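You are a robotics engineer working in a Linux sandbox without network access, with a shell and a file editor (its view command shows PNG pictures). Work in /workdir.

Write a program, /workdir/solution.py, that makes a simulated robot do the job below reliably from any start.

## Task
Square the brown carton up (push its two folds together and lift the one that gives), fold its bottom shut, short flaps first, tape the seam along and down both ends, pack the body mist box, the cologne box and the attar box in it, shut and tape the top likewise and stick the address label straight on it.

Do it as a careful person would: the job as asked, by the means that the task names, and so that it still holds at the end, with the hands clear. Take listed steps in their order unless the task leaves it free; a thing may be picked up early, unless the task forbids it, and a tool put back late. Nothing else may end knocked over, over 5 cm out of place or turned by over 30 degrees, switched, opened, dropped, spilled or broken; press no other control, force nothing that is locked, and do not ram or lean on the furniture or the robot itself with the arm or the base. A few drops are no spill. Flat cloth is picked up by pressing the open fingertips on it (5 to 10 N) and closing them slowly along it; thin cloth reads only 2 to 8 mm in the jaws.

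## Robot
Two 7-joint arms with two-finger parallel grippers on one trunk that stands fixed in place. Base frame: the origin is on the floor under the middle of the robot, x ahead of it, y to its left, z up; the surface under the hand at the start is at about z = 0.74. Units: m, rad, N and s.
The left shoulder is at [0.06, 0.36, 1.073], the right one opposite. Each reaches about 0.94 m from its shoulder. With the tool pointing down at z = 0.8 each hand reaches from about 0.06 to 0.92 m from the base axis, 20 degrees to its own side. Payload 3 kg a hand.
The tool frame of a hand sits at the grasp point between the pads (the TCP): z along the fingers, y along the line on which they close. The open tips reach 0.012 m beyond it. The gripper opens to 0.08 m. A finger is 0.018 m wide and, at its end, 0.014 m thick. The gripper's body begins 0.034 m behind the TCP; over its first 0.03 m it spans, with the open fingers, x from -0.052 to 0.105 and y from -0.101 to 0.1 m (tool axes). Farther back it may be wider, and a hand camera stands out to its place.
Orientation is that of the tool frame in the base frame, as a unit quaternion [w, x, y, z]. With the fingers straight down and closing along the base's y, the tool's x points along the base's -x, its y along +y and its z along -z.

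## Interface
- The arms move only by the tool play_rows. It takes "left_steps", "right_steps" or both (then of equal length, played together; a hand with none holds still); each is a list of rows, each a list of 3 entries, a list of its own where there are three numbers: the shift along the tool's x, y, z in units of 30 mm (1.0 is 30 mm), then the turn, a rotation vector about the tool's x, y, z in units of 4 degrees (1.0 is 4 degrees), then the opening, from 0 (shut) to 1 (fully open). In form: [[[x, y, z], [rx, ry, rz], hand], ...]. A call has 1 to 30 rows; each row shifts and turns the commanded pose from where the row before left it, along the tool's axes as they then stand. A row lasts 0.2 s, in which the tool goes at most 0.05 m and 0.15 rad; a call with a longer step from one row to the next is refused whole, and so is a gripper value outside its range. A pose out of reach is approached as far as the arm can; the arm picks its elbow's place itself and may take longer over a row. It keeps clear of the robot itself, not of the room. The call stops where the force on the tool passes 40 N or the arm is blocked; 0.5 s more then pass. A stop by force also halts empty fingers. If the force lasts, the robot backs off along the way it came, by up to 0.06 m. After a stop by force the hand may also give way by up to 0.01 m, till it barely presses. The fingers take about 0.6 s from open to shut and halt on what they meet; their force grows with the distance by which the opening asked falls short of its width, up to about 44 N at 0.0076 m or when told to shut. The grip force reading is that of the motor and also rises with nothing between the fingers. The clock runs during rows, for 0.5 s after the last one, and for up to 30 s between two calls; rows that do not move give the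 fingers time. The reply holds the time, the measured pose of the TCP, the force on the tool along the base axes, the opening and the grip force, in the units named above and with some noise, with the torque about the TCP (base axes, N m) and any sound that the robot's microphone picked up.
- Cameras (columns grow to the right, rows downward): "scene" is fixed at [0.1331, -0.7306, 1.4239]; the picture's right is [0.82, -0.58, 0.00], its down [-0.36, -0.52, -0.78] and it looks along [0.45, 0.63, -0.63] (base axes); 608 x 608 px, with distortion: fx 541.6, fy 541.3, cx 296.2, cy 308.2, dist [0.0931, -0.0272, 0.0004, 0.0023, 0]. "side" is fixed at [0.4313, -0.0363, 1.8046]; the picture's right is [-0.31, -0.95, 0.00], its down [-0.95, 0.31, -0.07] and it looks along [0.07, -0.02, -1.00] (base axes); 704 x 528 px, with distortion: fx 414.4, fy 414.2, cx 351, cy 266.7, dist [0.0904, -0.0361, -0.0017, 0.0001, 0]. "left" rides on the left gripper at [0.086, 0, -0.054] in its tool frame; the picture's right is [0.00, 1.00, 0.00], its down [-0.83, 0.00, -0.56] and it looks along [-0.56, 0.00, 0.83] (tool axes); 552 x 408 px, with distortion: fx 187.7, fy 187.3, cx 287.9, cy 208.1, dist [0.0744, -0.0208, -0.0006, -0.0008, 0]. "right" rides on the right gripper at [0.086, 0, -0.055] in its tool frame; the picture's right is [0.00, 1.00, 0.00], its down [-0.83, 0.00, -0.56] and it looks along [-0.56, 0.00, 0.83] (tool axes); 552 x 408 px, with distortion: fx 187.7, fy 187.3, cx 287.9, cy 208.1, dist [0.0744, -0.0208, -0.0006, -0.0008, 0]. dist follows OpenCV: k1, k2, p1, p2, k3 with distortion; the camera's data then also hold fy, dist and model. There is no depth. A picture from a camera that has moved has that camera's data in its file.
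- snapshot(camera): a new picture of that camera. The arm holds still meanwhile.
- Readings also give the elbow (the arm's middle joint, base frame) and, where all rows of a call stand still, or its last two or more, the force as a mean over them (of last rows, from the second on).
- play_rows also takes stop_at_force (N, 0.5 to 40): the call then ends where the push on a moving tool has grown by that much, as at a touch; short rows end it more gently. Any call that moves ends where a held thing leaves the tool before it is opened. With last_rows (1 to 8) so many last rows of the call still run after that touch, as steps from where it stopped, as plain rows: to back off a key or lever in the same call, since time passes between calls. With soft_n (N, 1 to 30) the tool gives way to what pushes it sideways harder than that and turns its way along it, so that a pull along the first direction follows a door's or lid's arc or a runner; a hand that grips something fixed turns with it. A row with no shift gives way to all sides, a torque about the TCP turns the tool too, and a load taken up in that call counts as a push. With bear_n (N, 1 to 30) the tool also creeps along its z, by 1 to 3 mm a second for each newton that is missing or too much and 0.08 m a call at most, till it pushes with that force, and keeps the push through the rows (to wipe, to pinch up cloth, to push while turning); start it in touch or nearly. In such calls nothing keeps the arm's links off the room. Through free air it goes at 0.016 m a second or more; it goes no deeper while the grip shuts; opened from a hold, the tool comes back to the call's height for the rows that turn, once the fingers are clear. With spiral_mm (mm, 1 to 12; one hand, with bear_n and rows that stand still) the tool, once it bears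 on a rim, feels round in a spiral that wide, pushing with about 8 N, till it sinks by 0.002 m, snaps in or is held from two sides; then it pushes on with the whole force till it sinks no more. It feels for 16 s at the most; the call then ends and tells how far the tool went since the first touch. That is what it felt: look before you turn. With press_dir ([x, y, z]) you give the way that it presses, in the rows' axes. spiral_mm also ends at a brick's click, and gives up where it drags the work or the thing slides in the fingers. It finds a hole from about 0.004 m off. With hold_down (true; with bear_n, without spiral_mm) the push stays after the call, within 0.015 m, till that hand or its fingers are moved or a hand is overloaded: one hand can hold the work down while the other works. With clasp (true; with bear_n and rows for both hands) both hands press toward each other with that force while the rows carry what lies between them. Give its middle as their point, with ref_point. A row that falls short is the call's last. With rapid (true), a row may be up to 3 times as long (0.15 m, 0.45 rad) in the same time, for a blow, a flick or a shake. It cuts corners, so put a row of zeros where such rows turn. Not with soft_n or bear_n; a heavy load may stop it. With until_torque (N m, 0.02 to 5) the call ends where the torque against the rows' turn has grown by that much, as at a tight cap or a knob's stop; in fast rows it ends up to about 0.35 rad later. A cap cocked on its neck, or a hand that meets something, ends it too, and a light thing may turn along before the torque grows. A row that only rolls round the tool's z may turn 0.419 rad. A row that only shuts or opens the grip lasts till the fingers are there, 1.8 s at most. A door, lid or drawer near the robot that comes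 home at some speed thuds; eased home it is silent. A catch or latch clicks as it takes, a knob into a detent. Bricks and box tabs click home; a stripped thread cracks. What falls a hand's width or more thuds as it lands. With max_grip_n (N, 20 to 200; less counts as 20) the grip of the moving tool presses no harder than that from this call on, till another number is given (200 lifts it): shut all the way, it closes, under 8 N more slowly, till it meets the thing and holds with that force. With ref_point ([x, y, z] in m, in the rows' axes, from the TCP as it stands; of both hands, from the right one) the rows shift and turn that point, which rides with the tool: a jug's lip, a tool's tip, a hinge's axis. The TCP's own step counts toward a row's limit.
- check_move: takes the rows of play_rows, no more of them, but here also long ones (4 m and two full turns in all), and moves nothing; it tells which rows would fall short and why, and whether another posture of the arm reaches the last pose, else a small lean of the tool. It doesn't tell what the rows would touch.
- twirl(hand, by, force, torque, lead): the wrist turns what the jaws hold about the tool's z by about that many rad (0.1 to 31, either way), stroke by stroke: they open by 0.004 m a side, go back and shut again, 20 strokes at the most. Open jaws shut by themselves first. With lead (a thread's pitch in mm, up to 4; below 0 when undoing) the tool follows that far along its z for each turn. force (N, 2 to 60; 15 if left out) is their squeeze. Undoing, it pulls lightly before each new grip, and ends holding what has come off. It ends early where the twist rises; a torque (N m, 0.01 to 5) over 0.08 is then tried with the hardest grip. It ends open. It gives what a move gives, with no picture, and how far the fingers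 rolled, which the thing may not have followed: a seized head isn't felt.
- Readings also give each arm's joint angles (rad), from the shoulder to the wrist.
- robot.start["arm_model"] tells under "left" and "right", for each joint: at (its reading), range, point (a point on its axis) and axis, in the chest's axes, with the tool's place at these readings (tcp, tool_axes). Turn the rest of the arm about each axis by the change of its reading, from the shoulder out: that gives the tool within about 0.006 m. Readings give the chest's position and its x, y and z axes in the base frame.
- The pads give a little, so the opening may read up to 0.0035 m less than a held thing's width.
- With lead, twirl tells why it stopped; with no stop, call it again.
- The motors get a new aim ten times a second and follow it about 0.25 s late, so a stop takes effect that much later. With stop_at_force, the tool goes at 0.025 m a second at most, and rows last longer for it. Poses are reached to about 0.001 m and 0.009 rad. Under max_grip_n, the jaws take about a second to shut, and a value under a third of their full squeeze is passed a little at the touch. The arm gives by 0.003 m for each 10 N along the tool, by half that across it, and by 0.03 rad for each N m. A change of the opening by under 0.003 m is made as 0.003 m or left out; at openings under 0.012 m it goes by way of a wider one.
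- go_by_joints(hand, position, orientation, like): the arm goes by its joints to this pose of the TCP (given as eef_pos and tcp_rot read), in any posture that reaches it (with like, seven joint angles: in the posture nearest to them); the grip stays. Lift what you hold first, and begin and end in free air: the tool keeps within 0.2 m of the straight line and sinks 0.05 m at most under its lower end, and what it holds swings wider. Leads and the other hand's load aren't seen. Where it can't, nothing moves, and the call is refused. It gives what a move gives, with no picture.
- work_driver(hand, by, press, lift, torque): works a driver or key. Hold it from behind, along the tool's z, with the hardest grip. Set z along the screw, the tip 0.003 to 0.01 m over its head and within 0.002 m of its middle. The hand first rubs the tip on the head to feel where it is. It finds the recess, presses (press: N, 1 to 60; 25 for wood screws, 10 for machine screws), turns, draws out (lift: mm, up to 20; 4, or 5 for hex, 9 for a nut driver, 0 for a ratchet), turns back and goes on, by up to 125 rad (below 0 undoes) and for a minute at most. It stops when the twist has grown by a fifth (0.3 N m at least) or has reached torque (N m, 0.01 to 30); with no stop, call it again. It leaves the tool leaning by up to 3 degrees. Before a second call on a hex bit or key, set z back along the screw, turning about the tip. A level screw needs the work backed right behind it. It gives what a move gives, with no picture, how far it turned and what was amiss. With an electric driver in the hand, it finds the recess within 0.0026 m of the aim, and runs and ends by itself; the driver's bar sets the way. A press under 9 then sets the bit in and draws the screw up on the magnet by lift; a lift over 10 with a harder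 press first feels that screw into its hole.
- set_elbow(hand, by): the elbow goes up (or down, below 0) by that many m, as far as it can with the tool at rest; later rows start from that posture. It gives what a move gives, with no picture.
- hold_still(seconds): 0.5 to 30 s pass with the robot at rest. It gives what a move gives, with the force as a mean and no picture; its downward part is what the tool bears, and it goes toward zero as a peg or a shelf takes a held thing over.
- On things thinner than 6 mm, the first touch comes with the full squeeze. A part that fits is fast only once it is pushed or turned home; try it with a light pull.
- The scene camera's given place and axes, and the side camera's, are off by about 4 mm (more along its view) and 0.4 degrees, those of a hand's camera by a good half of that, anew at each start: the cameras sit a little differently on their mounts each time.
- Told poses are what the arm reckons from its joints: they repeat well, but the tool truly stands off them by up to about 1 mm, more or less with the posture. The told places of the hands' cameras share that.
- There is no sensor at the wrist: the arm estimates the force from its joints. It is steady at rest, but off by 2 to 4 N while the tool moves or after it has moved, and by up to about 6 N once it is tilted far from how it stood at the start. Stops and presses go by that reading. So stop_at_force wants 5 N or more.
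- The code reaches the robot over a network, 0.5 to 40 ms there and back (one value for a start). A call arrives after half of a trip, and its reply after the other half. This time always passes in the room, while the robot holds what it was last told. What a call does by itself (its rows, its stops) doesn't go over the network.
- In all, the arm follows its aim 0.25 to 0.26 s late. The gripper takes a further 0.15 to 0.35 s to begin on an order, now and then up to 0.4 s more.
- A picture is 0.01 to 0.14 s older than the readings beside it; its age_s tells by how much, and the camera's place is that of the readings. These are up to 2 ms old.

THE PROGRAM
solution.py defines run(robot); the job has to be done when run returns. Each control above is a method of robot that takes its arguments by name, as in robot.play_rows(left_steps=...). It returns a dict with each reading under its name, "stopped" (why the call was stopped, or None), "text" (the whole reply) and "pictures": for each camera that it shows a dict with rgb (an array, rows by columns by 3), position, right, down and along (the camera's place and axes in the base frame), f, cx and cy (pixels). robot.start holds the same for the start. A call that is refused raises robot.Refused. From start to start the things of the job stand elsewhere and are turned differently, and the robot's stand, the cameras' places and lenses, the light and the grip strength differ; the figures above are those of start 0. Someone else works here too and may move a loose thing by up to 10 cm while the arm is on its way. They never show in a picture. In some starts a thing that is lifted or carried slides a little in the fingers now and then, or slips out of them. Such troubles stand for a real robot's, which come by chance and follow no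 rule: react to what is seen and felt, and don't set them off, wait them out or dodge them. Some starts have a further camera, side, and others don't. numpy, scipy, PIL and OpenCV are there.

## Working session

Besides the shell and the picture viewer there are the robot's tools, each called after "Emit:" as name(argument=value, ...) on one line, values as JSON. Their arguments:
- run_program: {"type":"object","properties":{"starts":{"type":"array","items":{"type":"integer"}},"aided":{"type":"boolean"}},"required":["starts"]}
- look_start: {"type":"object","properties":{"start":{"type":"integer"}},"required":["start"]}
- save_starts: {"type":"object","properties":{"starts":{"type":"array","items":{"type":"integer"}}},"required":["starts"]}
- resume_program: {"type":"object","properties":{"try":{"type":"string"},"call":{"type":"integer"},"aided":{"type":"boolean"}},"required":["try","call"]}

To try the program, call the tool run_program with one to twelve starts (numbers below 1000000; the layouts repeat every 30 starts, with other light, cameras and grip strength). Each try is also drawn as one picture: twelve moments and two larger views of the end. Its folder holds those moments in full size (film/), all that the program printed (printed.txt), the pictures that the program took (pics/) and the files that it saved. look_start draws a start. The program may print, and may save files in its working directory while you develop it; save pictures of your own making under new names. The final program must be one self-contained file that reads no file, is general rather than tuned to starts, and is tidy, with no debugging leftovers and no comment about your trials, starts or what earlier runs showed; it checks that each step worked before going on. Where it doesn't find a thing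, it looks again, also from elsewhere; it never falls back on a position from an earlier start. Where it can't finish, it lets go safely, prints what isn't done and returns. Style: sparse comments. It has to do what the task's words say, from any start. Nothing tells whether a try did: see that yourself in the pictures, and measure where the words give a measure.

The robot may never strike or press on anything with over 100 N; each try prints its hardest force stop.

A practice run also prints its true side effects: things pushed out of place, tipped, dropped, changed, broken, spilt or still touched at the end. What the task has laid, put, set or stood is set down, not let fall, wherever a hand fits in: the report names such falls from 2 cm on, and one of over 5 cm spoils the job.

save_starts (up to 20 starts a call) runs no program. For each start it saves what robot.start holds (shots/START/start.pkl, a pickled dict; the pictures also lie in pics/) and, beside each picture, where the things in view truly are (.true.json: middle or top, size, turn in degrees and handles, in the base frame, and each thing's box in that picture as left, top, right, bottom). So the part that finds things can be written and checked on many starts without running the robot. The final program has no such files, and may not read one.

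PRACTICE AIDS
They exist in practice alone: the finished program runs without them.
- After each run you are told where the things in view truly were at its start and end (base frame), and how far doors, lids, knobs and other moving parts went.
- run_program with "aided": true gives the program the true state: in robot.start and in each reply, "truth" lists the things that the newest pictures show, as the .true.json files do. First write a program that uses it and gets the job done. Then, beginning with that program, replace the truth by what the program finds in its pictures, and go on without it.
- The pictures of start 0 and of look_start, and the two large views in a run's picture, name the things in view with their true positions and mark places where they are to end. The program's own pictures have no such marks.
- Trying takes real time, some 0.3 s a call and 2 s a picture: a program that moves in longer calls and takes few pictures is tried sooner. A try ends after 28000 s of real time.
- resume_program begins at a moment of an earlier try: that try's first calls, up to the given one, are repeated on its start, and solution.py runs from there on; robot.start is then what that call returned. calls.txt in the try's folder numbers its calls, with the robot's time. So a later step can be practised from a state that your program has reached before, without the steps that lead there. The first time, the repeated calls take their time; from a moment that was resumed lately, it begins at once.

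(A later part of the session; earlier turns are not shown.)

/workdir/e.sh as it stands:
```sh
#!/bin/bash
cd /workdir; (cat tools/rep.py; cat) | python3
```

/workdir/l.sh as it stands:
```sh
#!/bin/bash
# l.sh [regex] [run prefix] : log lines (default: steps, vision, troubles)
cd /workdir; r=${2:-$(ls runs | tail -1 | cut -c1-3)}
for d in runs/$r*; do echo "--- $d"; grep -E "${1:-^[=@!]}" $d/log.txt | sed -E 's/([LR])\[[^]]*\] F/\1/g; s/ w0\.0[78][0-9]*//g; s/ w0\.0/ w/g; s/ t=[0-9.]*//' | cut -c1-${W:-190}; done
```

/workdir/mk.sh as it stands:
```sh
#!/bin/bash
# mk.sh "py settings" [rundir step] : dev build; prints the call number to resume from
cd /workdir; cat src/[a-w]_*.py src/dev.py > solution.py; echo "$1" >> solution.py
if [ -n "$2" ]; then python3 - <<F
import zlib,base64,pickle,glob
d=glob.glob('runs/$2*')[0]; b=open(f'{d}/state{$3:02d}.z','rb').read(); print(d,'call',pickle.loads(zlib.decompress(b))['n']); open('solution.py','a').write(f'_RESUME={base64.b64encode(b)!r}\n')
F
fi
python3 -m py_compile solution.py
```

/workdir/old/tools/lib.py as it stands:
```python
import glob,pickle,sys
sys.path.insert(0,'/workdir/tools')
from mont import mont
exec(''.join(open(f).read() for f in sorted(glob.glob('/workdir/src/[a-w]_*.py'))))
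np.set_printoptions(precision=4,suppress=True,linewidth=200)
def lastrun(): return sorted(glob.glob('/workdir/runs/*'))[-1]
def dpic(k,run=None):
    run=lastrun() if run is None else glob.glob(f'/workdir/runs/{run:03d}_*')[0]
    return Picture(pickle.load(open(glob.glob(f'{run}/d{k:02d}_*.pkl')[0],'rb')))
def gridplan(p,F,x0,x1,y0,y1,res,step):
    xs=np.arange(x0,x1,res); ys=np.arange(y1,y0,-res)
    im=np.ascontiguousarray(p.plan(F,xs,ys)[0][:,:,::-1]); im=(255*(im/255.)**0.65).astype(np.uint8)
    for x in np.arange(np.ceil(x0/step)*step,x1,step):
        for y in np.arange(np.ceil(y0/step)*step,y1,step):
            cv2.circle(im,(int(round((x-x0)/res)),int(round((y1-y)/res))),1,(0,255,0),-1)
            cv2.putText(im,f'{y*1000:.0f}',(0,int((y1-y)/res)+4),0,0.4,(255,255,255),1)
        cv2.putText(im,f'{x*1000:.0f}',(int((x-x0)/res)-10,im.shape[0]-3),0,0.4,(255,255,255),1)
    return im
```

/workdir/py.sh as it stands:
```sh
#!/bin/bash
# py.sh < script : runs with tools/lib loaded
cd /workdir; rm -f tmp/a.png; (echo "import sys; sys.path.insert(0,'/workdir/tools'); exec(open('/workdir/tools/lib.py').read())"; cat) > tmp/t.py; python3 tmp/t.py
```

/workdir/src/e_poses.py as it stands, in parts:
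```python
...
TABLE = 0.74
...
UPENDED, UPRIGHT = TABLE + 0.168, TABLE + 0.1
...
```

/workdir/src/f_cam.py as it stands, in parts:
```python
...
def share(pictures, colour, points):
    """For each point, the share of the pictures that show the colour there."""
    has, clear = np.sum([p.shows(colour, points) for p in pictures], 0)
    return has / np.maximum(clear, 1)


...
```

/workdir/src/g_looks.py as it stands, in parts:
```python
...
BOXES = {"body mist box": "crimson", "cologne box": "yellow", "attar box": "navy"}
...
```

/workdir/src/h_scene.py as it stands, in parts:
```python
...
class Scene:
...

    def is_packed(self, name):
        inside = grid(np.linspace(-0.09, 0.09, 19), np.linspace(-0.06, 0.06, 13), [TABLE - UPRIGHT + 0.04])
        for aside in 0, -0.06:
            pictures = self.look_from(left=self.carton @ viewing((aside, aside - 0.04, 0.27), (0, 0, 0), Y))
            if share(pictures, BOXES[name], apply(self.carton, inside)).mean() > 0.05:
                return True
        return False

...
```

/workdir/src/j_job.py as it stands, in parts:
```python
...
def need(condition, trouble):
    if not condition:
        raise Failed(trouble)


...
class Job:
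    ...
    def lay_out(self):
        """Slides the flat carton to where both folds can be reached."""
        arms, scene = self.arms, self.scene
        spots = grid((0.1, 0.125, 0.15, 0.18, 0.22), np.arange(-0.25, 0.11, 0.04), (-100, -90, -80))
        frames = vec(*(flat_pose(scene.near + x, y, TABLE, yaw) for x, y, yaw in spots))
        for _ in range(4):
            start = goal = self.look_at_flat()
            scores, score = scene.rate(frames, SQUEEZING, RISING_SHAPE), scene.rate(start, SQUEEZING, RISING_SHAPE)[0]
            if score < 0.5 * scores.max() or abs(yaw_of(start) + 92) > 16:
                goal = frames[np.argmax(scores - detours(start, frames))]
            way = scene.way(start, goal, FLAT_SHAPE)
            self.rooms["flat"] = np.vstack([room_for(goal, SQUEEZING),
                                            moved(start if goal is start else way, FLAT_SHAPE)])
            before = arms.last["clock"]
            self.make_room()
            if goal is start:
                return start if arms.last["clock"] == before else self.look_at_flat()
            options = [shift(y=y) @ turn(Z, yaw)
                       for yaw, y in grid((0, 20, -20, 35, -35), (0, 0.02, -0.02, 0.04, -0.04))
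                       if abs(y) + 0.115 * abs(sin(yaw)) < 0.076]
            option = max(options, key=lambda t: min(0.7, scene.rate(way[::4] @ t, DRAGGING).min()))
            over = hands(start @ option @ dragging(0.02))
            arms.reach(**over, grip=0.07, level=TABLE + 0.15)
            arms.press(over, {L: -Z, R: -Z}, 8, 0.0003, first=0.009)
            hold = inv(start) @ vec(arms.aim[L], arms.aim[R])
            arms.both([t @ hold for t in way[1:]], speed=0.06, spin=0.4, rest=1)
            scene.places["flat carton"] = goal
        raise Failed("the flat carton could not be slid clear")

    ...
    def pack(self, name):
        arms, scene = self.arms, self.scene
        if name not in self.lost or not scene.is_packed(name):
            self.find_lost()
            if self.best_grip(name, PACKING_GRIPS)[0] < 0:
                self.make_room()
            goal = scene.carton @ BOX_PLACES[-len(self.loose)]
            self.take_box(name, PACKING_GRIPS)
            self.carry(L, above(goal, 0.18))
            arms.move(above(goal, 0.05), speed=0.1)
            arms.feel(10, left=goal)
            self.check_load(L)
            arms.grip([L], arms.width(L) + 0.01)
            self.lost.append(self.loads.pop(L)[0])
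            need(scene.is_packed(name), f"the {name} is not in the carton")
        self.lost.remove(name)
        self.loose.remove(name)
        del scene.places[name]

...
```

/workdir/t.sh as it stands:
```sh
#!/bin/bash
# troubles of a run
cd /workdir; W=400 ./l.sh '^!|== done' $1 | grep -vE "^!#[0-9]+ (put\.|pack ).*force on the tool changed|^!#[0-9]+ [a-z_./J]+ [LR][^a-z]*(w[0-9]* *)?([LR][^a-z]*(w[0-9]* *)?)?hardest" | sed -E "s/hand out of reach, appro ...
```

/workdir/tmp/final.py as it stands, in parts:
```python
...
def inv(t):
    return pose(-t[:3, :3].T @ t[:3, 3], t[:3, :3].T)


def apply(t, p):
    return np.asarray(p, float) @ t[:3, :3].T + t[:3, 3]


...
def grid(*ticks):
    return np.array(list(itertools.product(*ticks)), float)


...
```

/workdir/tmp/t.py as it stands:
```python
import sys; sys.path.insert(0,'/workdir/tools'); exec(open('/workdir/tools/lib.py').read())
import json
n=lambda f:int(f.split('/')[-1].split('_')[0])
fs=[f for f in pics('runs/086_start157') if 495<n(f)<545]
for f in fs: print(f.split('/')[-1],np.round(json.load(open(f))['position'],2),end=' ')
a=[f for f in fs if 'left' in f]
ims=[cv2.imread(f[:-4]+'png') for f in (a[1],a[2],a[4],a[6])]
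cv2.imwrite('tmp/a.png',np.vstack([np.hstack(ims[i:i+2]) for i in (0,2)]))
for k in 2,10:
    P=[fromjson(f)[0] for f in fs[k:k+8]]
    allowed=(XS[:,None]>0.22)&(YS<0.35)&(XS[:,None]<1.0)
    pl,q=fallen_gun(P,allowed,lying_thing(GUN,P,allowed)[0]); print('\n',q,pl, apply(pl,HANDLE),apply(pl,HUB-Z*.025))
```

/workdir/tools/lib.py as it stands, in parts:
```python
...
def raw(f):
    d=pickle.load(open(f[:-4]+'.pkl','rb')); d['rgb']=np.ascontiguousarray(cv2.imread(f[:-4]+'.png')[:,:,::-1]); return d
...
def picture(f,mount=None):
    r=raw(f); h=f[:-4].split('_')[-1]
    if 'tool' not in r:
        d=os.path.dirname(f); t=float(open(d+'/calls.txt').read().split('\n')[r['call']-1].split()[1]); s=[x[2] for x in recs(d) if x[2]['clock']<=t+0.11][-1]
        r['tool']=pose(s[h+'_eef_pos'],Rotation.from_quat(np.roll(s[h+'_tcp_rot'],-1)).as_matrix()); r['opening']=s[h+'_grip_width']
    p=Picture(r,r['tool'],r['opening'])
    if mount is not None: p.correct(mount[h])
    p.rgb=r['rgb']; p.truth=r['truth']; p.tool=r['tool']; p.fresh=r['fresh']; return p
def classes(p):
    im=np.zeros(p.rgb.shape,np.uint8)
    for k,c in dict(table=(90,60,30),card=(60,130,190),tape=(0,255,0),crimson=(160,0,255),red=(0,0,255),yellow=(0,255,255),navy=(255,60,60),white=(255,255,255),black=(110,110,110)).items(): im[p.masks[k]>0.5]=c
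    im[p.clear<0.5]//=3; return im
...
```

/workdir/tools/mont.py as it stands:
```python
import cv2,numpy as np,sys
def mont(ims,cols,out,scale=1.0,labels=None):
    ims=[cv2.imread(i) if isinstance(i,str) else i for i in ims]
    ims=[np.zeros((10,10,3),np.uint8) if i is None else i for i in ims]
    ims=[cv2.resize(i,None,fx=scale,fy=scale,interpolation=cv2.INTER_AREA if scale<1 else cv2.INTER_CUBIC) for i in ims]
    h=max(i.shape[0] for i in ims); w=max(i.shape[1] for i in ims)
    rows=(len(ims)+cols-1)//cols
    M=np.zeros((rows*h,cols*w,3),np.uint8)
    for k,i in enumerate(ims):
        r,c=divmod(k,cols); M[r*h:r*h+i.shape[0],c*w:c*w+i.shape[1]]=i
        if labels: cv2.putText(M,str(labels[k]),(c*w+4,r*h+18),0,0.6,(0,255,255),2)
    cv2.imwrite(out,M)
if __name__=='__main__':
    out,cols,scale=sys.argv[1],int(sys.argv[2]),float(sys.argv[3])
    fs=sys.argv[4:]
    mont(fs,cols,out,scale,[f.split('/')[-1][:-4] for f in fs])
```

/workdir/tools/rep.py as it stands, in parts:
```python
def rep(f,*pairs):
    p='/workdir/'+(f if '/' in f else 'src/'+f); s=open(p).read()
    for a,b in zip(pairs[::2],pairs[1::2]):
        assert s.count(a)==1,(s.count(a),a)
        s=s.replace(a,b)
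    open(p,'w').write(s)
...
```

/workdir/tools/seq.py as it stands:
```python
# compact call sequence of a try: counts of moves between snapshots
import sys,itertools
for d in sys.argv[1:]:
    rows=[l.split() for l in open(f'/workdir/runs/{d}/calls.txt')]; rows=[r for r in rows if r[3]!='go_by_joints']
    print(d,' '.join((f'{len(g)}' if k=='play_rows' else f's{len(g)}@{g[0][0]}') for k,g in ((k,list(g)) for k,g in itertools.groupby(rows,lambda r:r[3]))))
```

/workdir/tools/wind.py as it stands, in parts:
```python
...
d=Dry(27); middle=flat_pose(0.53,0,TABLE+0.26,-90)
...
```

```bash
cd /workdir; W=190 ./t.sh 087 | head -60; grep -nE "is_packed|^== |attar" runs/087_start117/log.txt | cut -c1-210 | head -50
```

```text
--- runs/087_start110
!#24 convey.carry L[0,2,0] w273 SLIP | body m=[762,278,758]y-25t0
!FAILED SLIP park put carry convey travel
== done real 1358
--- runs/087_start117
!#59 convey.carry L[0,0,1] w375 SLIP | attar =[486,19,758]y96t0
!FAILED SLIP park put carry convey rise
!#84 convey.carry L[1,0,0] w445 heard: thud SLIP | attar =[487,19,758]y96t0
!FAILED SLIP park put carry convey rise
!#367 convey.carry L[-1,1,0] w375 SLIPded pose is now the measured one 
!FAILED SLIP pack carry convey rise
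!#425 convey.carry L[0,0,0] w182 heard: thud SLIP | attar =[761,185,758]y-90t0
!FAILED SLIP pack carry convey rise
!#601 go_by_joints REFUSED it found no way there; nothing moved
== done real 1425
--- runs/087_start150
== done real 1321
--- runs/087_start157
!#198 convey.carry R[0,0,1] w SLIP | gun=[562,-625,769]y17t0
!FAILED SLIP; the comm shut tape put carry convey travel
!#288 convey.carry R[-2,1,-1] w SLIP | gun=[555,-562,769]y15t0
!FAILED SLIP; the comm shut tape put carry convey travel
!#444 convey.carry L[0,1,0] w465 SLIP | cologn=[702,329,758]y170t0
!FAILED SLIP pack carry convey rise
== done real 1715
1:== 0 finding the things call 0 real 0
15:@see attar box s0.59 0.85 0.34 0.40 0.14 (0.487,0.020,7) err 1,-1,-0.2
16:== 1 squaring the carton up call 7 real 38 b(0.447,-0.001,-147) e(0.442,-0.001,-128) p(0.502,0.111,-141) t(0.468,0.141,-173) t(0.480,0.119,-84)
66:@see attar box s0.74 0.74 0.76 0.11 0.29 (0.486,0.020,7) err 0,-1,-0.1
70:@still_there 12 attar box left 0.95 True
73:#57 grasp.take t=98.0 L[0.4866,0.019,0.774] F[0,0,1] w0.0507 | attar =[486,19,758]y97t0
74:#58 take.take_box t=99.1 L[0.4864,0.019,0.7936] F[0,1,-2] w0.0507 | attar =[486,19,778]y97t0
75:!#59 convey.carry t=101.4 L[0.4868,0.0197,0.8687] F[0,0,1] w0.0375 stopped in row 3 (left hand): the held thing left the tool; the commanded pose is now the measured one | attar =[486,19,758]y96t0
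90:@see attar box s0.59 0.87 0.38 0.32 0.32 (0.486,0.018,6) err 0,-1,0.2
95:@see attar box s0.73 0.75 0.82 0.09 0.34 (0.486,0.018,6) err -0,-1,0.3
99:@still_there 19 attar box left 0.94 True
103:#83 take.take_box t=138.1 L[0.4863,0.0179,0.7942] F[-1,-1,-3] w0.0507 | attar =[486,18,778]y96t0
104:!#84 convey.carry t=140.8 L[0.4864,0.018,0.9009] F[1,0,0] w0.0445 heard: thud stopped in row 4 (left hand): the held thing left the tool; the commanded pose is now the measured one | attar =[487,19,758]y96t
119:@see attar box s0.59 0.90 0.40 0.34 0.31 (0.487,0.017,6) err -0,-2,0.1
124:@see attar box s0.72 0.83 0.79 0.14 0.34 (0.487,0.018,7) err 0,-1,0.6
128:@still_there 26 attar box left 0.92 True
132:#108 take.take_box t=175.2 L[0.4864,0.0172,0.7933] F[-1,0,-2] w0.0507 | attar =[487,17,777]y96t0
133:#109 convey.carry t=177.8 L[0.4861,0.0179,0.8991] F[-1,1,0] w0.0507 | attar =[486,18,883]y97t0
134:#110 convey.carry t=183.2 L[0.7593,0.1841,0.8694] F[-2,0,0] w0.0507 | attar =[759,184,853]y-90t0
136:#112 convey.carry t=186.6 L[0.7601,0.1835,0.7941] F[-1,0,0] w0.0507 | attar =[760,183,778]y-90t0
138:#114 put.park t=188.8 L[0.7599,0.1836,0.774] F[-2,0,3] w0.0507 | attar =[760,184,758]y-90t0
179:== 2 folding the short bottom flaps call 152 real 322
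195:== 3 shutting and taping the bottom call 165 real 348
322:== 4 turning the carton over call 282 real 649
345:== 5 opening the top call 303 real 709
381:== 6 packing the body mist box call 335 real 780
400:#352 look_from.is_packed t=638.3 L[0.443,0.1079,1.0514] F[-2,-1,-1] w0.061 
401:#353 look_from.is_packed t=639.4 L[0.5054,0.1056,1.0512] F[-4,-1,0] w0.0801 
402:#354 look_from.is_packed t=640.6 L[0.5054,0.1053,1.0247] F[-2,0,1] w0.0801 
403:pic 59 look_from.is_packed left 
404:@is_packed 59 body mist box True
405:== 7 packing the cologne box call 355 real 815
428:#375 look_from.is_packed t=668.2 L[0.5044,0.1034,1.0499] F[-2,0,0] w0.0801 
429:#376 look_from.is_packed t=669.3 L[0.5051,0.1047,1.0237] F[-2,0,2] w0.0801 
430:pic 63 look_from.is_packed left 
431:#378 look_from.is_packed t=670.4 L[0.505,0.1046,1.05] F[-2,-1,-1] w0.0801 
432:#379 look_from.is_packed t=671.7 L[0.5104,0.167,1.05] F[-1,-1,0] w0.0801 
433:#380 look_from.is_packed t=672.6 L[0.5106,0.1664,1.0385] F[0,-2,3] w0.0801 
434:pic 64 look_from.is_packed left 
435:@is_packed 64 cologne box False
468:#410 look_from.is_packed t=715.2 L[0.5133,0.1651,1.0507] F[-1,-1,-1] w0.061 
469:#411 look_from.is_packed t=716.4 L[0.5045,0.1029,1.0515] F[-2,1,0] w0.0801 
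470:#412 look_from.is_packed t=717.5 L[0.505,0.1037,1.0251] F[-2,-1,2] w0.0801 
471:pic 73 look_from.is_packed left 
472:@is_packed 73 cologne box True
473:== 8 packing the attar box call 413 real 896
478:@see attar box s0.74 0.77 0.20 0.82 0.37 (0.762,0.185,0) err 2,1,0.0
482:@still_there 75 attar box left 0.63 True
486:#424 take.take_box t=734.1 L[0.7975,0.1853,0.794] F[0,-1,-2] w0.051 | attar =[759,185,777]y-89t0
487:!#425 convey.carry t=736.2 L[0.7976,0.185,0.9847] F[0,0,0] w0.0182 heard: thud stopped in row 6 (left hand): the held thing left the tool; the commanded pose is now the measured one | attar =[761,185,758]y-
```

```bash
cd /workdir && sed -n 488,505p runs/087_start117/log.txt | cut -c1-160; python3 tools/mont.py /workdir/tmp/a.png 2 1.2 $(ls runs/087_start117/d07[3-9]*is_packed*.png); cat src/g_looks.py | sed -n 1,55p; sed -n 1,100p src/f_cam.py
```

```text
!FAILED stopped in row 6 (left hand): the held thing left the tool; the comman pack carry convey rise
pic 76 fail scene 
#427 put_down.let_go t=738.6 L[0.7976,0.1854,0.9847] F[0,0,0] w0.0115 R[0.4804,-0.3297,1.1001] F[2,0,2] w0.0798 
#428 back_off.let_go t=740.7 L[0.7976,0.1854,0.9847] F[0,0,0] w0.0504 
#429 back_off.let_go t=743.1 L[0.7977,0.1853,1.0246] F[-2,0,0] w0.0504 R[0.4791,-0.3296,1.1392] F[-2,0,0] w0.0798 
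#430 back_off.let_go t=743.9 R[0.48,-0.3296,1.0999] F[-2,0,-1] w0.0798 
#431 back_off.let_go t=744.8 L[0.7979,0.1854,1.0501] F[-1,0,-1] w0.0504 
#432 back_off.let_go t=748.7 L[0.4801,0.3301,1.0986] F[1,-1,0] w0.0504 
#433 look_from.is_packed t=750.5 L[0.5031,0.1035,1.0501] F[-1,1,0] w0.0801 
#434 look_from.is_packed t=751.6 L[0.5034,0.1038,1.0246] F[-1,-1,1] w0.0801 
pic 77 look_from.is_packed left 
#436 look_from.is_packed t=752.6 L[0.5041,0.1045,1.0507] F[-2,-1,-1] w0.0801 
#437 look_from.is_packed t=753.8 L[0.509,0.1659,1.0502] F[-1,-2,0] w0.0801 
#438 look_from.is_packed t=754.7 L[0.5095,0.1655,1.0384] F[-2,-1,2] w0.0801 
pic 78 look_from.is_packed left 
@is_packed 78 attar box True
== 9 folding the short top flaps call 439 real 932
#440 look_from.measure_carton t=755.8 L[0.5093,0.166,1.0506] F[-1,-1,-1] w0.0801 


# ---------------------------------------------------------------- how the things look

def patch(x0, x1, y0, y1):
    return grid(np.arange(x0 + 0.001, x1, 0.003), np.arange(y0 + 0.001, y1, 0.003))


def frame_patch(half, width):
    points = patch(-half[0] - width, half[0] + width, -half[1] - width, half[1] + width)
    return points[(np.abs(points) > half[:2]).any(1)]


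def ring_patch(centre, inner, outer):
    points = patch(-outer, outer, -outer, outer)
    radius = np.linalg.norm(points, axis=1)
    return points[(inner <= radius) & (radius < outer)] + centre[:2]


def plain_patches(colour, half, *heights):
    return [(colour, sign / len(heights), height, points) for height in heights
            for sign, points in ((1, patch(-half[0], half[0], -half[1], half[1])), (-1, frame_patch(half, 0.015)))]


def sleeve(foot, top):
    return np.stack([foot, np.roll(foot, -1, 0), np.roll(top, -1, 0), top], 1)


def cuboid(half, low, high):
    return np.vstack([sleeve(rectangle(half, low), rectangle(half, high)), [rectangle(half, high)]])


def disc(centre, radius):
    rim = vec(*((cos(a), sin(a), 0) for a in range(0, 360, 18))) * radius + centre
    return np.stack([rim[:9], rim[1:10], rim[18:9:-1], rim[:10:-1]], 1)


def lying(faces, z):
    return lambda x, y, yaw: apply(flat_pose(x, y, z, yaw), faces)


def standing(rim):
    """The walls and the four upper flaps of the carton, whose end walls may be skewed."""
    def shape(x, y, yaw, skew, *flaps):
        faces = list(sleeve(rectangle(OUTER, TABLE - rim), rectangle(OUTER, CARD / 2)))
        for out, angle in zip(SIDES, flaps):
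            along = np.cross(Z, out) * (INNER - 0.003)
            faces.append([on_flap(out, angle, r, CARD / 2) + along * s
                          for r, s in ((0, -1), (0, 1), (FLAP, 1), (FLAP, -1))])
        return apply(flat_pose(x, y, rim, yaw), np.array(faces) @ vec(X, (-sin(skew), cos(skew), 0), Z))
    return shape


def gun_parts():
    """Points that fill the gun's handle, hub, roll of tape and side plate."""


# ---------------------------------------------------------------- pictures

CAMERA_IN_TOOL = pose((0.086, 0, -0.054), axes((-0.562, 0, 0.827), Y))
TABLE_TINT = vec(-0.19, -0.18)
CELL = 0.005
XS, YS = np.arange(0.1, 1.15, CELL), np.arange(-0.95, 0.65, CELL)


class Picture:
    """A hand camera's picture, sorted into the colours of the things."""

    def __init__(self, data, tool, opening):
        self.tool, self.opening = tool, opening
        self.at = np.array(data["position"], float)
        self.axes = np.column_stack([data["right"], data["down"], data["along"]]).astype(float)
        self.focal, self.centre = vec(data["f"], data.get("fy", data["f"])), vec(data["cx"], data["cy"])
        self.dist = np.asarray(data.get("dist", np.zeros(5)), float)
        fingers = grid([0.008], np.outer((-1, 1), opening / 2 + vec(0.005, 0.008)).flat, np.linspace(-0.02, 0.006, 9))
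        masks = colours(data["rgb"], self.project(apply(tool, fingers)))
        self.masks = {name: cv2.GaussianBlur(np.float32(mask), (0, 0), 0.8) for name, mask in masks.items()}
        self.planes = np.moveaxis(np.float32(data["rgb"]), 2, 0)
        self.clear = np.ones(data["rgb"].shape[:2], np.float32)

    def correct(self, mount_error):
        """Puts the camera where it truly is and blanks out the gripper."""
        self.at += self.tool[:3, :3] @ mount_error
        finger = np.vstack([grid([-0.011, 0.011], [-0.002, 0.018], [0.014]),
                            grid([-0.016, 0.016], [0, 0.035], [-0.036])])
        body = grid([-0.02, 0.02], np.linspace(-0.1, 0.1, 9), [-0.031, -0.06])
        finger += Y * self.opening / 2
        return self.blank(apply(self.tool, part) for part in (finger, finger * (1, -1, 1), body))

    def blank(self, parts):
        for points in parts:
            cv2.fillConvexPoly(self.clear, cv2.convexHull(np.int32(self.project(points)).reshape(-1, 2)), 0)
        return self

    def project(self, points):
        q = (np.asarray(points, float) - self.at) @ self.axes
        x, y = np.moveaxis(q[..., :2] / np.maximum(q[..., 2:], 0.01), -1, 0)
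        r2 = np.minimum(x * x + y * y, ((self.centre / self.focal) ** 2).sum())
        k1, k2, p1, p2, k3 = self.dist
        gain = 1 + r2 * (k1 + r2 * (k2 + r2 * k3)) + 2 * np.clip(p1 * y + p2 * x, -0.1, 0.1)
        return np.stack([x * gain + p2 * r2, y * gain + p1 * r2], -1) * self.focal + self.centre

    def shows(self, colour, points):
        """For each point, how much it has the colour and whether it is in view."""
        pixels = self.project(points)
        clear = pick(self.clear, pixels)
        return pick(self.masks[colour], pixels) * clear, clear

    def redness(self, points):
        """For each point, the logarithms of red over green and of red over blue."""
        logs = np.log([pick(cv2.GaussianBlur(plane, (0, 0), 1.5), self.project(points)) + 2 for plane in self.planes])
        return logs[0] - logs[1:]


def pick(image, pixels):
    return ndimage.map_coordinates(image, [pixels[..., 1], pixels[..., 0]], order=1)


def colours(rgb, fingers):
    """The cast is taken from the pixels of the grey fingers, then more exactly from the table."""
    logs = np.log(cv2.GaussianBlur(np.float32(rgb), (0, 0), 0.8) + 2)
    tint = logs[..., :2] - logs[..., 1:]
    tint -= [np.median(pick(tint[..., k], fingers)) - 0.01 for k in (0, 1)]
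    light = logs[..., 1] - math.log(120)
    for radius in 0.12, 0.07, 0.05:
        table = np.linalg.norm(tint - TABLE_TINT, axis=2) < radius
        if table.mean() > 0.02:
            tint -= np.median(tint[table], 0) - TABLE_TINT
            light -= np.median(light[table])
    hue, strength = np.degrees(np.arctan2(tint[..., 1], tint[..., 0])), np.linalg.norm(tint, axis=2)
    from_table = np.linalg.norm(tint - TABLE_TINT, axis=2)

    def like(low, high, least):
        return (low < hue) & (hue < high) & (strength > least)

    def filled(mask):
        return cv2.morphologyEx(np.uint8(mask), cv2.MORPH_CLOSE, np.ones((5, 5)))

    def glossy(mask, sheen=False):
        core = ndimage.binary_opening(mask | sheen, iterations=2)
        return ndimage.binary_dilation(core, iterations=10, mask=filled(mask | glints | shade))

    printed = cv2.morphologyEx(light, cv2.MORPH_TOPHAT, np.ones((7, 7))) > 0.12
    glints = (from_table > 0.1) & (printed | (strength < 0.25) & (light > 0))
    shade = (from_table > 0.16) & (strength < 0.25) & (light < -0.6)
    grey = strength < 0.15
    return {"table": from_table < 0.085, "card": like(42, 73, 0.24), "red": like(-8, 25, 0.5),
            "crimson": glossy(like(-35, 22, 0.25)), "yellow": glossy(like(74, 110, 0.2)),
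            "navy": glossy(like(-150, -85, 0.18) & (from_table > 0.11), like(-118, -60, 0.06) & glints),
            "white": filled(grey & (light > 0)), "dark": grey & (light < -0.05), "black": grey & (light < -0.3)}


def viewing(eye, target, fingers):
    """The tool pose whose camera looks from eye at target, with the fingers on the given side."""
    along = unit(np.subtract(target, eye))
```

View /workdir/tmp/a.png

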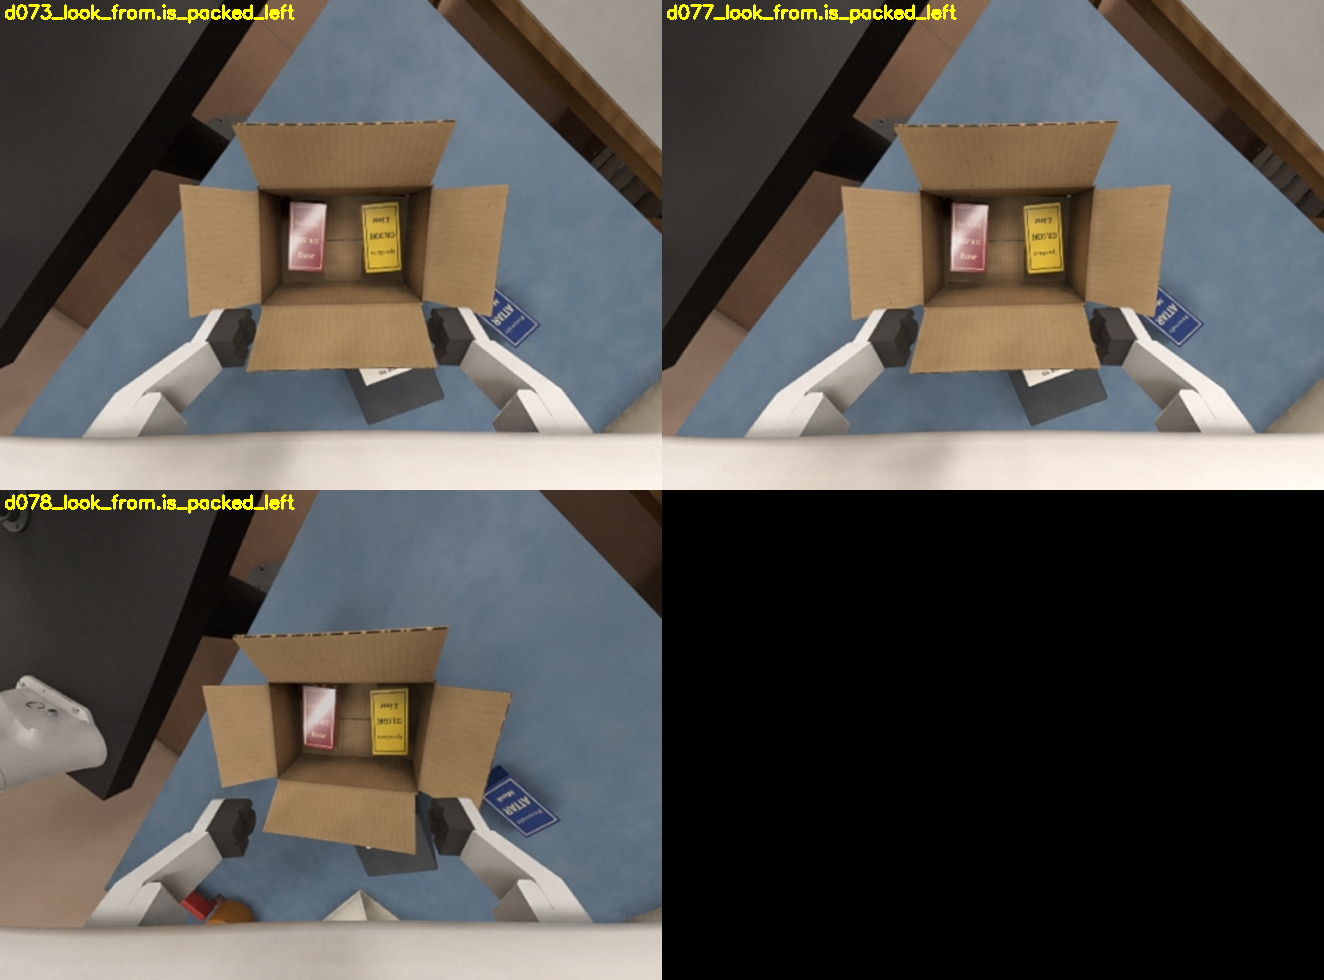

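```bash
cd /workdir && grep -n "def share" -A6 src/f_cam.py; sed -n 30,60p tools/lib.py; ./py.sh <<'E'
fs=sorted(glob.glob('/workdir/runs/*/d*is_packed*.pkl')); print(len(fs))
inside = grid(np.linspace(-0.09, 0.09, 19), np.linspace(-0.06, 0.06, 13), [TABLE - UPRIGHT + 0.04])
rows=[]
for f in fs:
    r=raw(f)
    if 'belief' not in r: continue
    K=r['belief'][0]; p=picture(f); P=apply(K,inside); S={n:share([p],c,P) for n,c in BOXES.items()}
    for n in BOXES:
        if n not in r['truth']: continue
        c=apply(inv(K),r['truth'][n]['centre']); isin=abs(c[0])<.1 and abs(c[1])<.07
        oth=np.max([S[m] for m in BOXES if m!=n],0)
        rows.append((n,isin,S[n].mean(),(S[n]*(1-oth)).mean(),f[14:34]))
pickle.dump(rows,open('/workdir/tmp/packed.pkl','wb'))
for n in BOXES:
    for isin in True,False:
        R_=[r for r in rows if r[0]==n and r[1]==isin]
        for k in 2,3:
            s=sorted(R_,key=lambda r:r[k]*(1 if isin else -1))[:4]; print(n,isin,len(R_),'plain excl'.split()[k-2],[(round(float(r[k]),3),r[4]) for r in s])
E
```

```text
104:def share(pictures, colour, points):
105-    """For each point, the share of the pictures that show the colour there."""
106-    has, clear = np.sum([p.shows(colour, points) for p in pictures], 0)
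107-    return has / np.maximum(clear, 1)
108-
109-
110-def plan_view(pictures, colour, height, xs=XS, ys=YS):
        d=os.path.dirname(f); t=float(open(d+'/calls.txt').read().split('\n')[r['call']-1].split()[1]); s=[x[2] for x in recs(d) if x[2]['clock']<=t+0.11][-1]
        r['tool']=pose(s[h+'_eef_pos'],Rotation.from_quat(np.roll(s[h+'_tcp_rot'],-1)).as_matrix()); r['opening']=s[h+'_grip_width']
    p=Picture(r,r['tool'],r['opening'])
    if mount is not None: p.correct(mount[h])
    p.rgb=r['rgb']; p.truth=r['truth']; p.tool=r['tool']; p.fresh=r['fresh']; return p
def classes(p):
    im=np.zeros(p.rgb.shape,np.uint8)
    for k,c in dict(table=(90,60,30),card=(60,130,190),tape=(0,255,0),crimson=(160,0,255),red=(0,0,255),yellow=(0,255,255),navy=(255,60,60),white=(255,255,255),black=(110,110,110)).items(): im[p.masks[k]>0.5]=c
    im[p.clear<0.5]//=3; return im
def drawn(p,faces,im=None):
    im=np.ascontiguousarray(p.rgb[:,:,::-1]) if im is None else im
    for q in p.project(rims(faces)).reshape(-1,2): cv2.circle(im,tuple(np.int32(q.round()).tolist()),0,(0,255,0),-1)
    return im
def tr(T,n):
    k={'flat carton':'brown carton','tape gun':'red tape gun','label':'address label','leaflet':'carton leaflet'}.get(n,n)
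    if k not in T: return None
    F=tpose(T[k])
    if n=='flat carton': F=F@shift(0.07)
    return vec(F[0,3],F[1,3],yaw_of(F)+(90 if 'box' in n else 0))
def err(v,t,n): e=v-t; return vec(e[0]*1000,e[1]*1000,wrap(e[2],180 if 'box' in n else 360))
def camerr(p,v):
    C=pose(p.at,p.axes); return C@inv(pose(v[:3],Rotation.from_rotvec(np.radians(v[3:6])).as_matrix()))@inv(C)
def mounts(d): return {h:np.median(sum([mount_errors(picture(f)) for f in files(d,h)[:2]],[]) or [0*X],0) for h in HANDS}
def ktrue(T):
    t=T['brown carton']; up=t['centre'][2]<0.83; sk=(T['right wall']['now']-90); K=flat_pose(*t['centre'][:2],UPRIGHT if up else UPENDED,t['yaw'])@shift(-0.07*sin(sk),(0.00175+0.07*cos(sk))*(-1 if up else 1)); sk*=-1 if up else 1
    e='top' if up else 'bottom'; g=lambda n:[v['now'] for k,v in T.items() if k.startswith(n) and e in k][0]
    return K,sk,[g('left'),g('right'),*((g('back'),g('front')) if up else (g('front'),g('back')))]
def meas(r,h): return pose(r[h+'_eef_pos'],Rotation.from_quat(np.roll(r[h+'_tcp_rot'],-1)).as_matrix())
def state(d,k):
    import zlib; return pickle.loads(zlib.decompress(open(f'{d}/state{k:02d}.z','rb').read()))
def track(d):
352
body mist box True 330 plain [(0.0, '064_start81/d048_is_'), (0.038, '064_start81/d044_is_'), (0.061, '066_start42/d059_is_'), (0.065, '064_start81/d051_is_')]
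body mist box True 330 excl [(0.0, '064_start81/d048_is_'), (0.029, '064_start81/d051_is_'), (0.038, '064_start81/d044_is_'), (0.051, '066_start42/d065_is_')]
body mist box False 22 plain [(0.0, '063_start73/d046_is_'), (0.0, '063_start73/d047_is_'), (0.0, '064_start89/d045_is_'), (0.0, '064_start89/d046_is_')]
body mist box False 22 excl [(0.0, '063_start73/d046_is_'), (0.0, '063_start73/d047_is_'), (0.0, '064_start89/d045_is_'), (0.0, '064_start89/d046_is_')]
cologne box True 216 plain [(0.191, '079_start116/d051_lo'), (0.206, '077_start116/d050_lo'), (0.209, '052_start1/d049_is_p'), (0.215, '069_start56/d054_loo')]
cologne box True 216 excl [(0.191, '079_start116/d051_lo'), (0.206, '077_start116/d053_lo'), (0.206, '077_start116/d050_lo'), (0.209, '052_start1/d049_is_p')]
cologne box False 136 plain [(0.0, '045_start23/d049_is_'), (0.0, '048_start0/d058_is_p'), (0.0, '048_start0/d063_is_p'), (0.0, '048_start0/d064_is_p')]
cologne box False 136 excl [(0.0, '045_start23/d049_is_'), (0.0, '048_start0/d058_is_p'), (0.0, '048_start0/d063_is_p'), (0.0, '048_start0/d064_is_p')]
attar box True 97 plain [(0.195, '072_start93/d051_loo'), (0.208, '087_start157/d099_lo'), (0.211, '063_start72/d048_is_'), (0.217, '066_start45/d050_is_')]
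attar box True 97 excl [(0.125, '079_start114/d061_lo'), (0.126, '072_start93/d051_loo'), (0.128, '087_start157/d099_lo'), (0.134, '073_start102/d048_lo')]
attar box False 255 plain [(0.11, '072_start94/d054_loo'), (0.097, '072_start94/d057_loo'), (0.077, '079_start117/d072_lo'), (0.07, '087_start117/d078_lo')]
attar box False 255 excl [(0.077, '072_start94/d054_loo'), (0.064, '072_start94/d057_loo'), (0.064, '079_start117/d072_lo'), (0.059, '087_start117/d078_lo')]
```

```bash
cd /workdir && ./py.sh <<'E'
fs=sorted(glob.glob('/workdir/runs/*/d*is_packed*.pkl'))
inside = grid(np.linspace(-0.09, 0.09, 46), np.linspace(-0.06, 0.06, 31), [TABLE - UPRIGHT + 0.04])
rows=[]
for f in fs:
    r=raw(f)
    if 'belief' not in r or not all(n in r['truth'] for n in BOXES): continue
    K=r['belief'][0]; p=picture(f); P=apply(K,inside); S={n:share([p],c,P).mean() for n,c in BOXES.items()}
    isin=[(np.abs(apply(inv(K),r['truth'][n]['centre'])[:2])<(.1,.07)).all() for n in BOXES]
    rows.append((sum(isin),1-share([p],'card',P).mean(),list(S.values()),f[14:34]))
for n in range(4):
    s=sorted([r for r in rows if r[0]==n],key=lambda r:r[1]); print(n,len(s),np.percentile([r[1] for r in s],[5,50,95]).round(3),[(round(float(r[1]),3),r[3]) for r in s[:3]+s[-3:]])
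ims=[]
for f in '072_start94/d054','087_start117/d078','064_start81/d048':
    p=picture(glob.glob(f'/workdir/runs/{f}*.pkl')[0]); ims.append(np.vstack([p.rgb[110:290,170:400,::-1],classes(p)[110:290,170:400]]))
cv2.imwrite('/workdir/tmp/a.png',cv2.resize(np.hstack(ims),None,fx=1.6,fy=1.6))
E
```

```text
0 22 [0.    0.    0.001] [(0.0, '063_start73/d047_is_'), (0.0, '064_start89/d046_is_'), (0.0, '064_start89/d057_is_'), (0.001, '064_start89/d067_is_'), (0.001, '079_start117/d057_lo'), (0.001, '064_start89/d056_is_')]
1 114 [0.271 0.281 0.302] [(0.263, '048_start28/d047_is_'), (0.265, '063_start66/d049_is_'), (0.266, '053_start9/d044_is_p'), (0.305, '087_start157/d087_lo'), (0.309, '073_start108/d044_lo'), (0.323, '048_start0/d064_is_p')]
2 119 [0.517 0.532 0.557] [(0.502, '069_start56/d054_loo'), (0.503, '071_start56/d016_loo'), (0.505, '048_start28/d051_is_'), (0.561, '048_start0/d071_is_p'), (0.572, '080_start120/d062_lo'), (0.576, '048_start0/d077_is_p')]
3 97 [0.752 0.774 0.799] [(0.744, '072_start99/d053_loo'), (0.745, '072_start93/d051_loo'), (0.745, '053_start9/d050_is_p'), (0.803, '063_start75/d046_is_'), (0.809, '064_start79/d050_is_'), (0.823, '048_start0/d084_is_p')]Traceback (most recent call last):
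  File "/workdir/tmp/t.py", line 15, in <module>
    p=picture(glob.glob(f'/workdir/runs/{f}*.pkl')[0]); ims.append(np.vstack([p.rgb[110:290,170:400,::-1],classes(p)[110:290,170:400]]))
                                                                                                          ~~~~~~~^^^
  File "<string>", line 37, in classes
KeyError: 'tape'
```

```bash
cd /workdir && ./e.sh <<'E'
rep('h_scene.py','''    def is_packed(self, name):
''','''    def is_packed(self, name, others):
        """Glare may pass for a little of the box's colour, so it must also hide more card than the others do."""
''','''            if share(pictures, BOXES[name], apply(self.carton, inside)).mean() > 0.05:
''','''            own, card = (share(pictures, colour, apply(self.carton, inside)).mean() for colour in (BOXES[name], "card"))
            if own > (0.05 if card < 0.87 - 0.25 * others else 0.18):
''')
rep('j_job.py','''        arms, scene = self.arms, self.scene
        if name not in self.lost or not scene.is_packed(name):''','''        arms, scene, others = self.arms, self.scene, len(BOXES) - len(self.loose)
        if name not in self.lost or not scene.is_packed(name, others):''','BOX_PLACES[-len(self.loose)]','BOX_PLACES[others]','need(scene.is_packed(name), ','need(scene.is_packed(name, others), ')
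E
awk 'length>120{print FILENAME": "FNR}' src/[a-w]_*.py; sed -i 's/tape=(0,255,0),//' tools/lib.py; cat tools/ends.py; ls runs | grep -E "^08[2-6]" | tr '\n' ' '; ls runs/086_start151/pics | tail -5
```

```text
# montage of tape checks (bottom L,R; top L,R) and last label look: ends.py out.png rundirs...
import json,glob,sys
from PIL import Image, ImageDraw
rows=[]
for r in sys.argv[2:]:
    P=[(f,json.load(open(f))) for f in sorted(glob.glob(r+'/pics/*.json'),key=lambda f:int(f.split('/')[-1].split('_')[0]))]
    P=[(f,d) for f,d in P if 'left' in f or 'right' in f]
    n=lambda f:int(f.split('/')[-1].split('_')[0])
    low=lambda d: 0.9<d['position'][2]<1.06 and abs(d['along'][2]+0.83)>0.06
    pairs=[(a[0],b[0]) for a,b in zip(P,P[1:]) if 'left' in a[0] and 'right' in b[0] and low(a[1]) and low(b[1]) and 3<n(b[0])-n(a[0])<16]
    z=lambda p:json.load(open(p[0]))['position'][2]
    mid=n(P[-1][0])*0.68
    bot=[p for p in pairs if n(p[0])<mid][-1:]; top=[p for p in pairs if n(p[0])>=mid][-1:]
    fs=[f for p in bot+top for f in p]+[P[-1][0]]
    print(r,len(pairs),[n(f) for f in fs]); rows.append((r,fs))
W,H=260,190
im=Image.new('RGB',(W*5,H*len(rows)))
for j,(r,fs) in enumerate(rows):
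    for i,f in enumerate(fs):
        p=Image.open(f[:-4]+'png'); w,h=p.size
        p=p.crop((w*.18,h*.12,w*.82,h*.76)) if i<4 else p.crop((w*.25,h*.25,w*.75,h*.75))
        im.paste(p.resize((W,H)),(i*W,j*H))
    ImageDraw.Draw(im).text((3,j*H+3),r[-3:],fill='yellow')
im.save(sys.argv[1])
082_start130 082_start131 082_start132 082_start133 082_start134 082_start135 082_start136 082_start137 082_start138 082_start139 083_start132 083_start134 083_start138 084_start112 084_start132 084_start134 084_start138 085_start140 085_start141 085_start142 085_start143 085_start144 085_start145 085_start146 085_start147 085_start148 085_start149 086_start150 086_start151 086_start152 086_start153 086_start154 086_start155 086_start156 086_start157 086_start158 086_start159 560_right.png
576_left.json
576_left.png
609_left.json
609_left.png
```

```bash
cd /workdir && cat > tools/packed.py <<'E'
# montage of the last look into the open carton: packed.py out.png rundirs...
import json,glob,sys
from PIL import Image, ImageDraw
R=sys.argv[2:]; W,H=130,100; im=Image.new('RGB',(W*10,H*((len(R)+9)//10)))
for j,r in enumerate(R):
    P=[(f,json.load(open(f))) for f in sorted(glob.glob(r+'/pics/*left.json'),key=lambda f:int(f.split('/')[-1].split('_')[0]))]
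    P=[f for f,d in P if 1.1025<d['position'][2]<1.115 and (abs(d['along'][2]+.989)<.004 or abs(d['along'][2]+.918)<.001)]
    if P: p=Image.open(P[-1][:-4]+'png'); im.paste(p.crop((180,125,396,290)).resize((W,H)),(j%10*W,j//10*H))
    ImageDraw.Draw(im).text((j%10*W+3,j//10*H+3),r[-3:],fill='yellow')
im.save(sys.argv[1])
E
python3 tools/packed.py tmp/a.png runs/08[256]_*
```

```text
(no output)
```

View /workdir/tmp/a.png

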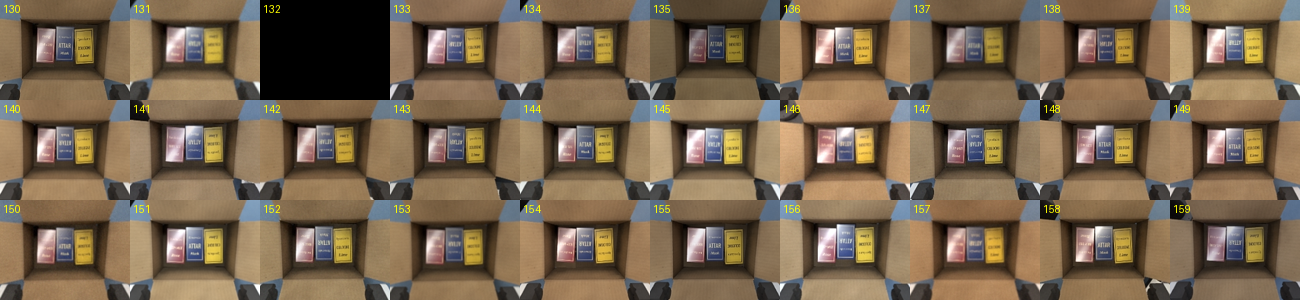

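```bash
cd /workdir && grep -n -iE "left the tool|stopped" runs/086_start157/calls.txt | head -12 | cut -c1-160; python3 tools/seq.py 086_start157 | cut -c1-200 | head -40; sed -n 1,2p runs/086_start157/calls.txt | cut -c1-200
```

```text
086_start157 1 s2@2 1 s2@5 2 s2@9 3 s1@14 2 s1@17 14 s1@33 2 s1@36 14 s1@51 2 s1@54 23 s2@79 2 s2@83 15 s2@103 6 s2@113 1 s2@116 14 s2@133 10 s1@146 1 s1@148 2 s1@151 2 s1@154 7 s1@162 42 s1@206 4 s1@
1 1.4 s play_rows
2 1.4 s snapshot
```

```bash
cd /workdir && python3 tools/seq.py 086_start157 | cut -c200-800; grep -nE "^== |gun_sits" runs/087_start157/log.txt | cut -c1-140
```

```text
@211 3 s1@215 3 s2@219 16 s2@239 8 s2@251 11 s2@265 3 s1@270 2 s1@273 14 s1@288 3 s1@292 2 s2@295 1 s2@298 1 s2@301 3 s1@306 2 s1@309 13 s1@323 3 s1@327 2 s1@330 13 s1@344 3 s1@348 2 s1@351 13 s1@365 2 s2@368 7 s2@379 6 s2@387 1 s2@390 8 s2@400 14 s2@416 10 s1@428 1 s1@430 2 s1@433 2 s1@436 13 s2@450 1 s2@453 1 s2@456 1 s2@460 1 s2@463 11 s2@476 1 s2@479 1 s2@482 1 s2@485 20 s2@507 1 s2@510 1 s2@513 1 s2@516 11 s2@531 1 s2@534 1 s2@537 1 s2@540 11 s2@555 1 s2@558 1 s2@561 1 s2@564 11 s2@577 1 s2@580 1 s2@583 1 s2@586 15 s2@604 1 s2@607 1 s2@610 1 s2@613 1 s2@616 11 s2@629 1 s2@632 1 s2@635 1 s2
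1:== 0 finding the things call 0 real 0
15:== 1 squaring the carton up call 6 real 35 b(0.427,0.021,-144) e(0.427,0.021,-144) p(0.477,0.070,-149) t(0.463,0.141,-173) t(0.435,0.070,
123:== 2 folding the short bottom flaps call 104 real 251
139:== 3 shutting and taping the bottom call 117 real 280
192:pic 29 gun_sits_right.g right 
193:@gun_sits_right 29 True
291:pic 47 gun_sits_right.g right 
292:@gun_sits_right 47 True
404:== 4 turning the carton over call 360 real 927
428:== 5 opening the top call 382 real 988
462:== 6 packing the body mist box call 412 real 1057
486:== 7 packing the cologne box call 432 real 1094
553:== 8 packing the attar box call 489 real 1176
578:== 9 folding the short top flaps call 510 real 1212
605:== 10 shutting and taping the top call 533 real 1268
667:pic 116 gun_sits_right.g right 
668:@gun_sits_right 116 True
728:== 11 sticking the label on call 646 real 1602
796:== done real 1715
```

```bash
cd /workdir && ./mk.sh "_FAILS=6; _HOOK='sc=job.scene; sc.carton=job.stands[\"top\"]; sc.flaps[:]=(90,90,50,50); job.homes[GUN]=sc.places[GUN]; job.lost=[GUN]; job.arms.rest(*HANDS)'" 087_start157 10
```

```text
runs/087_start157 call 533
```

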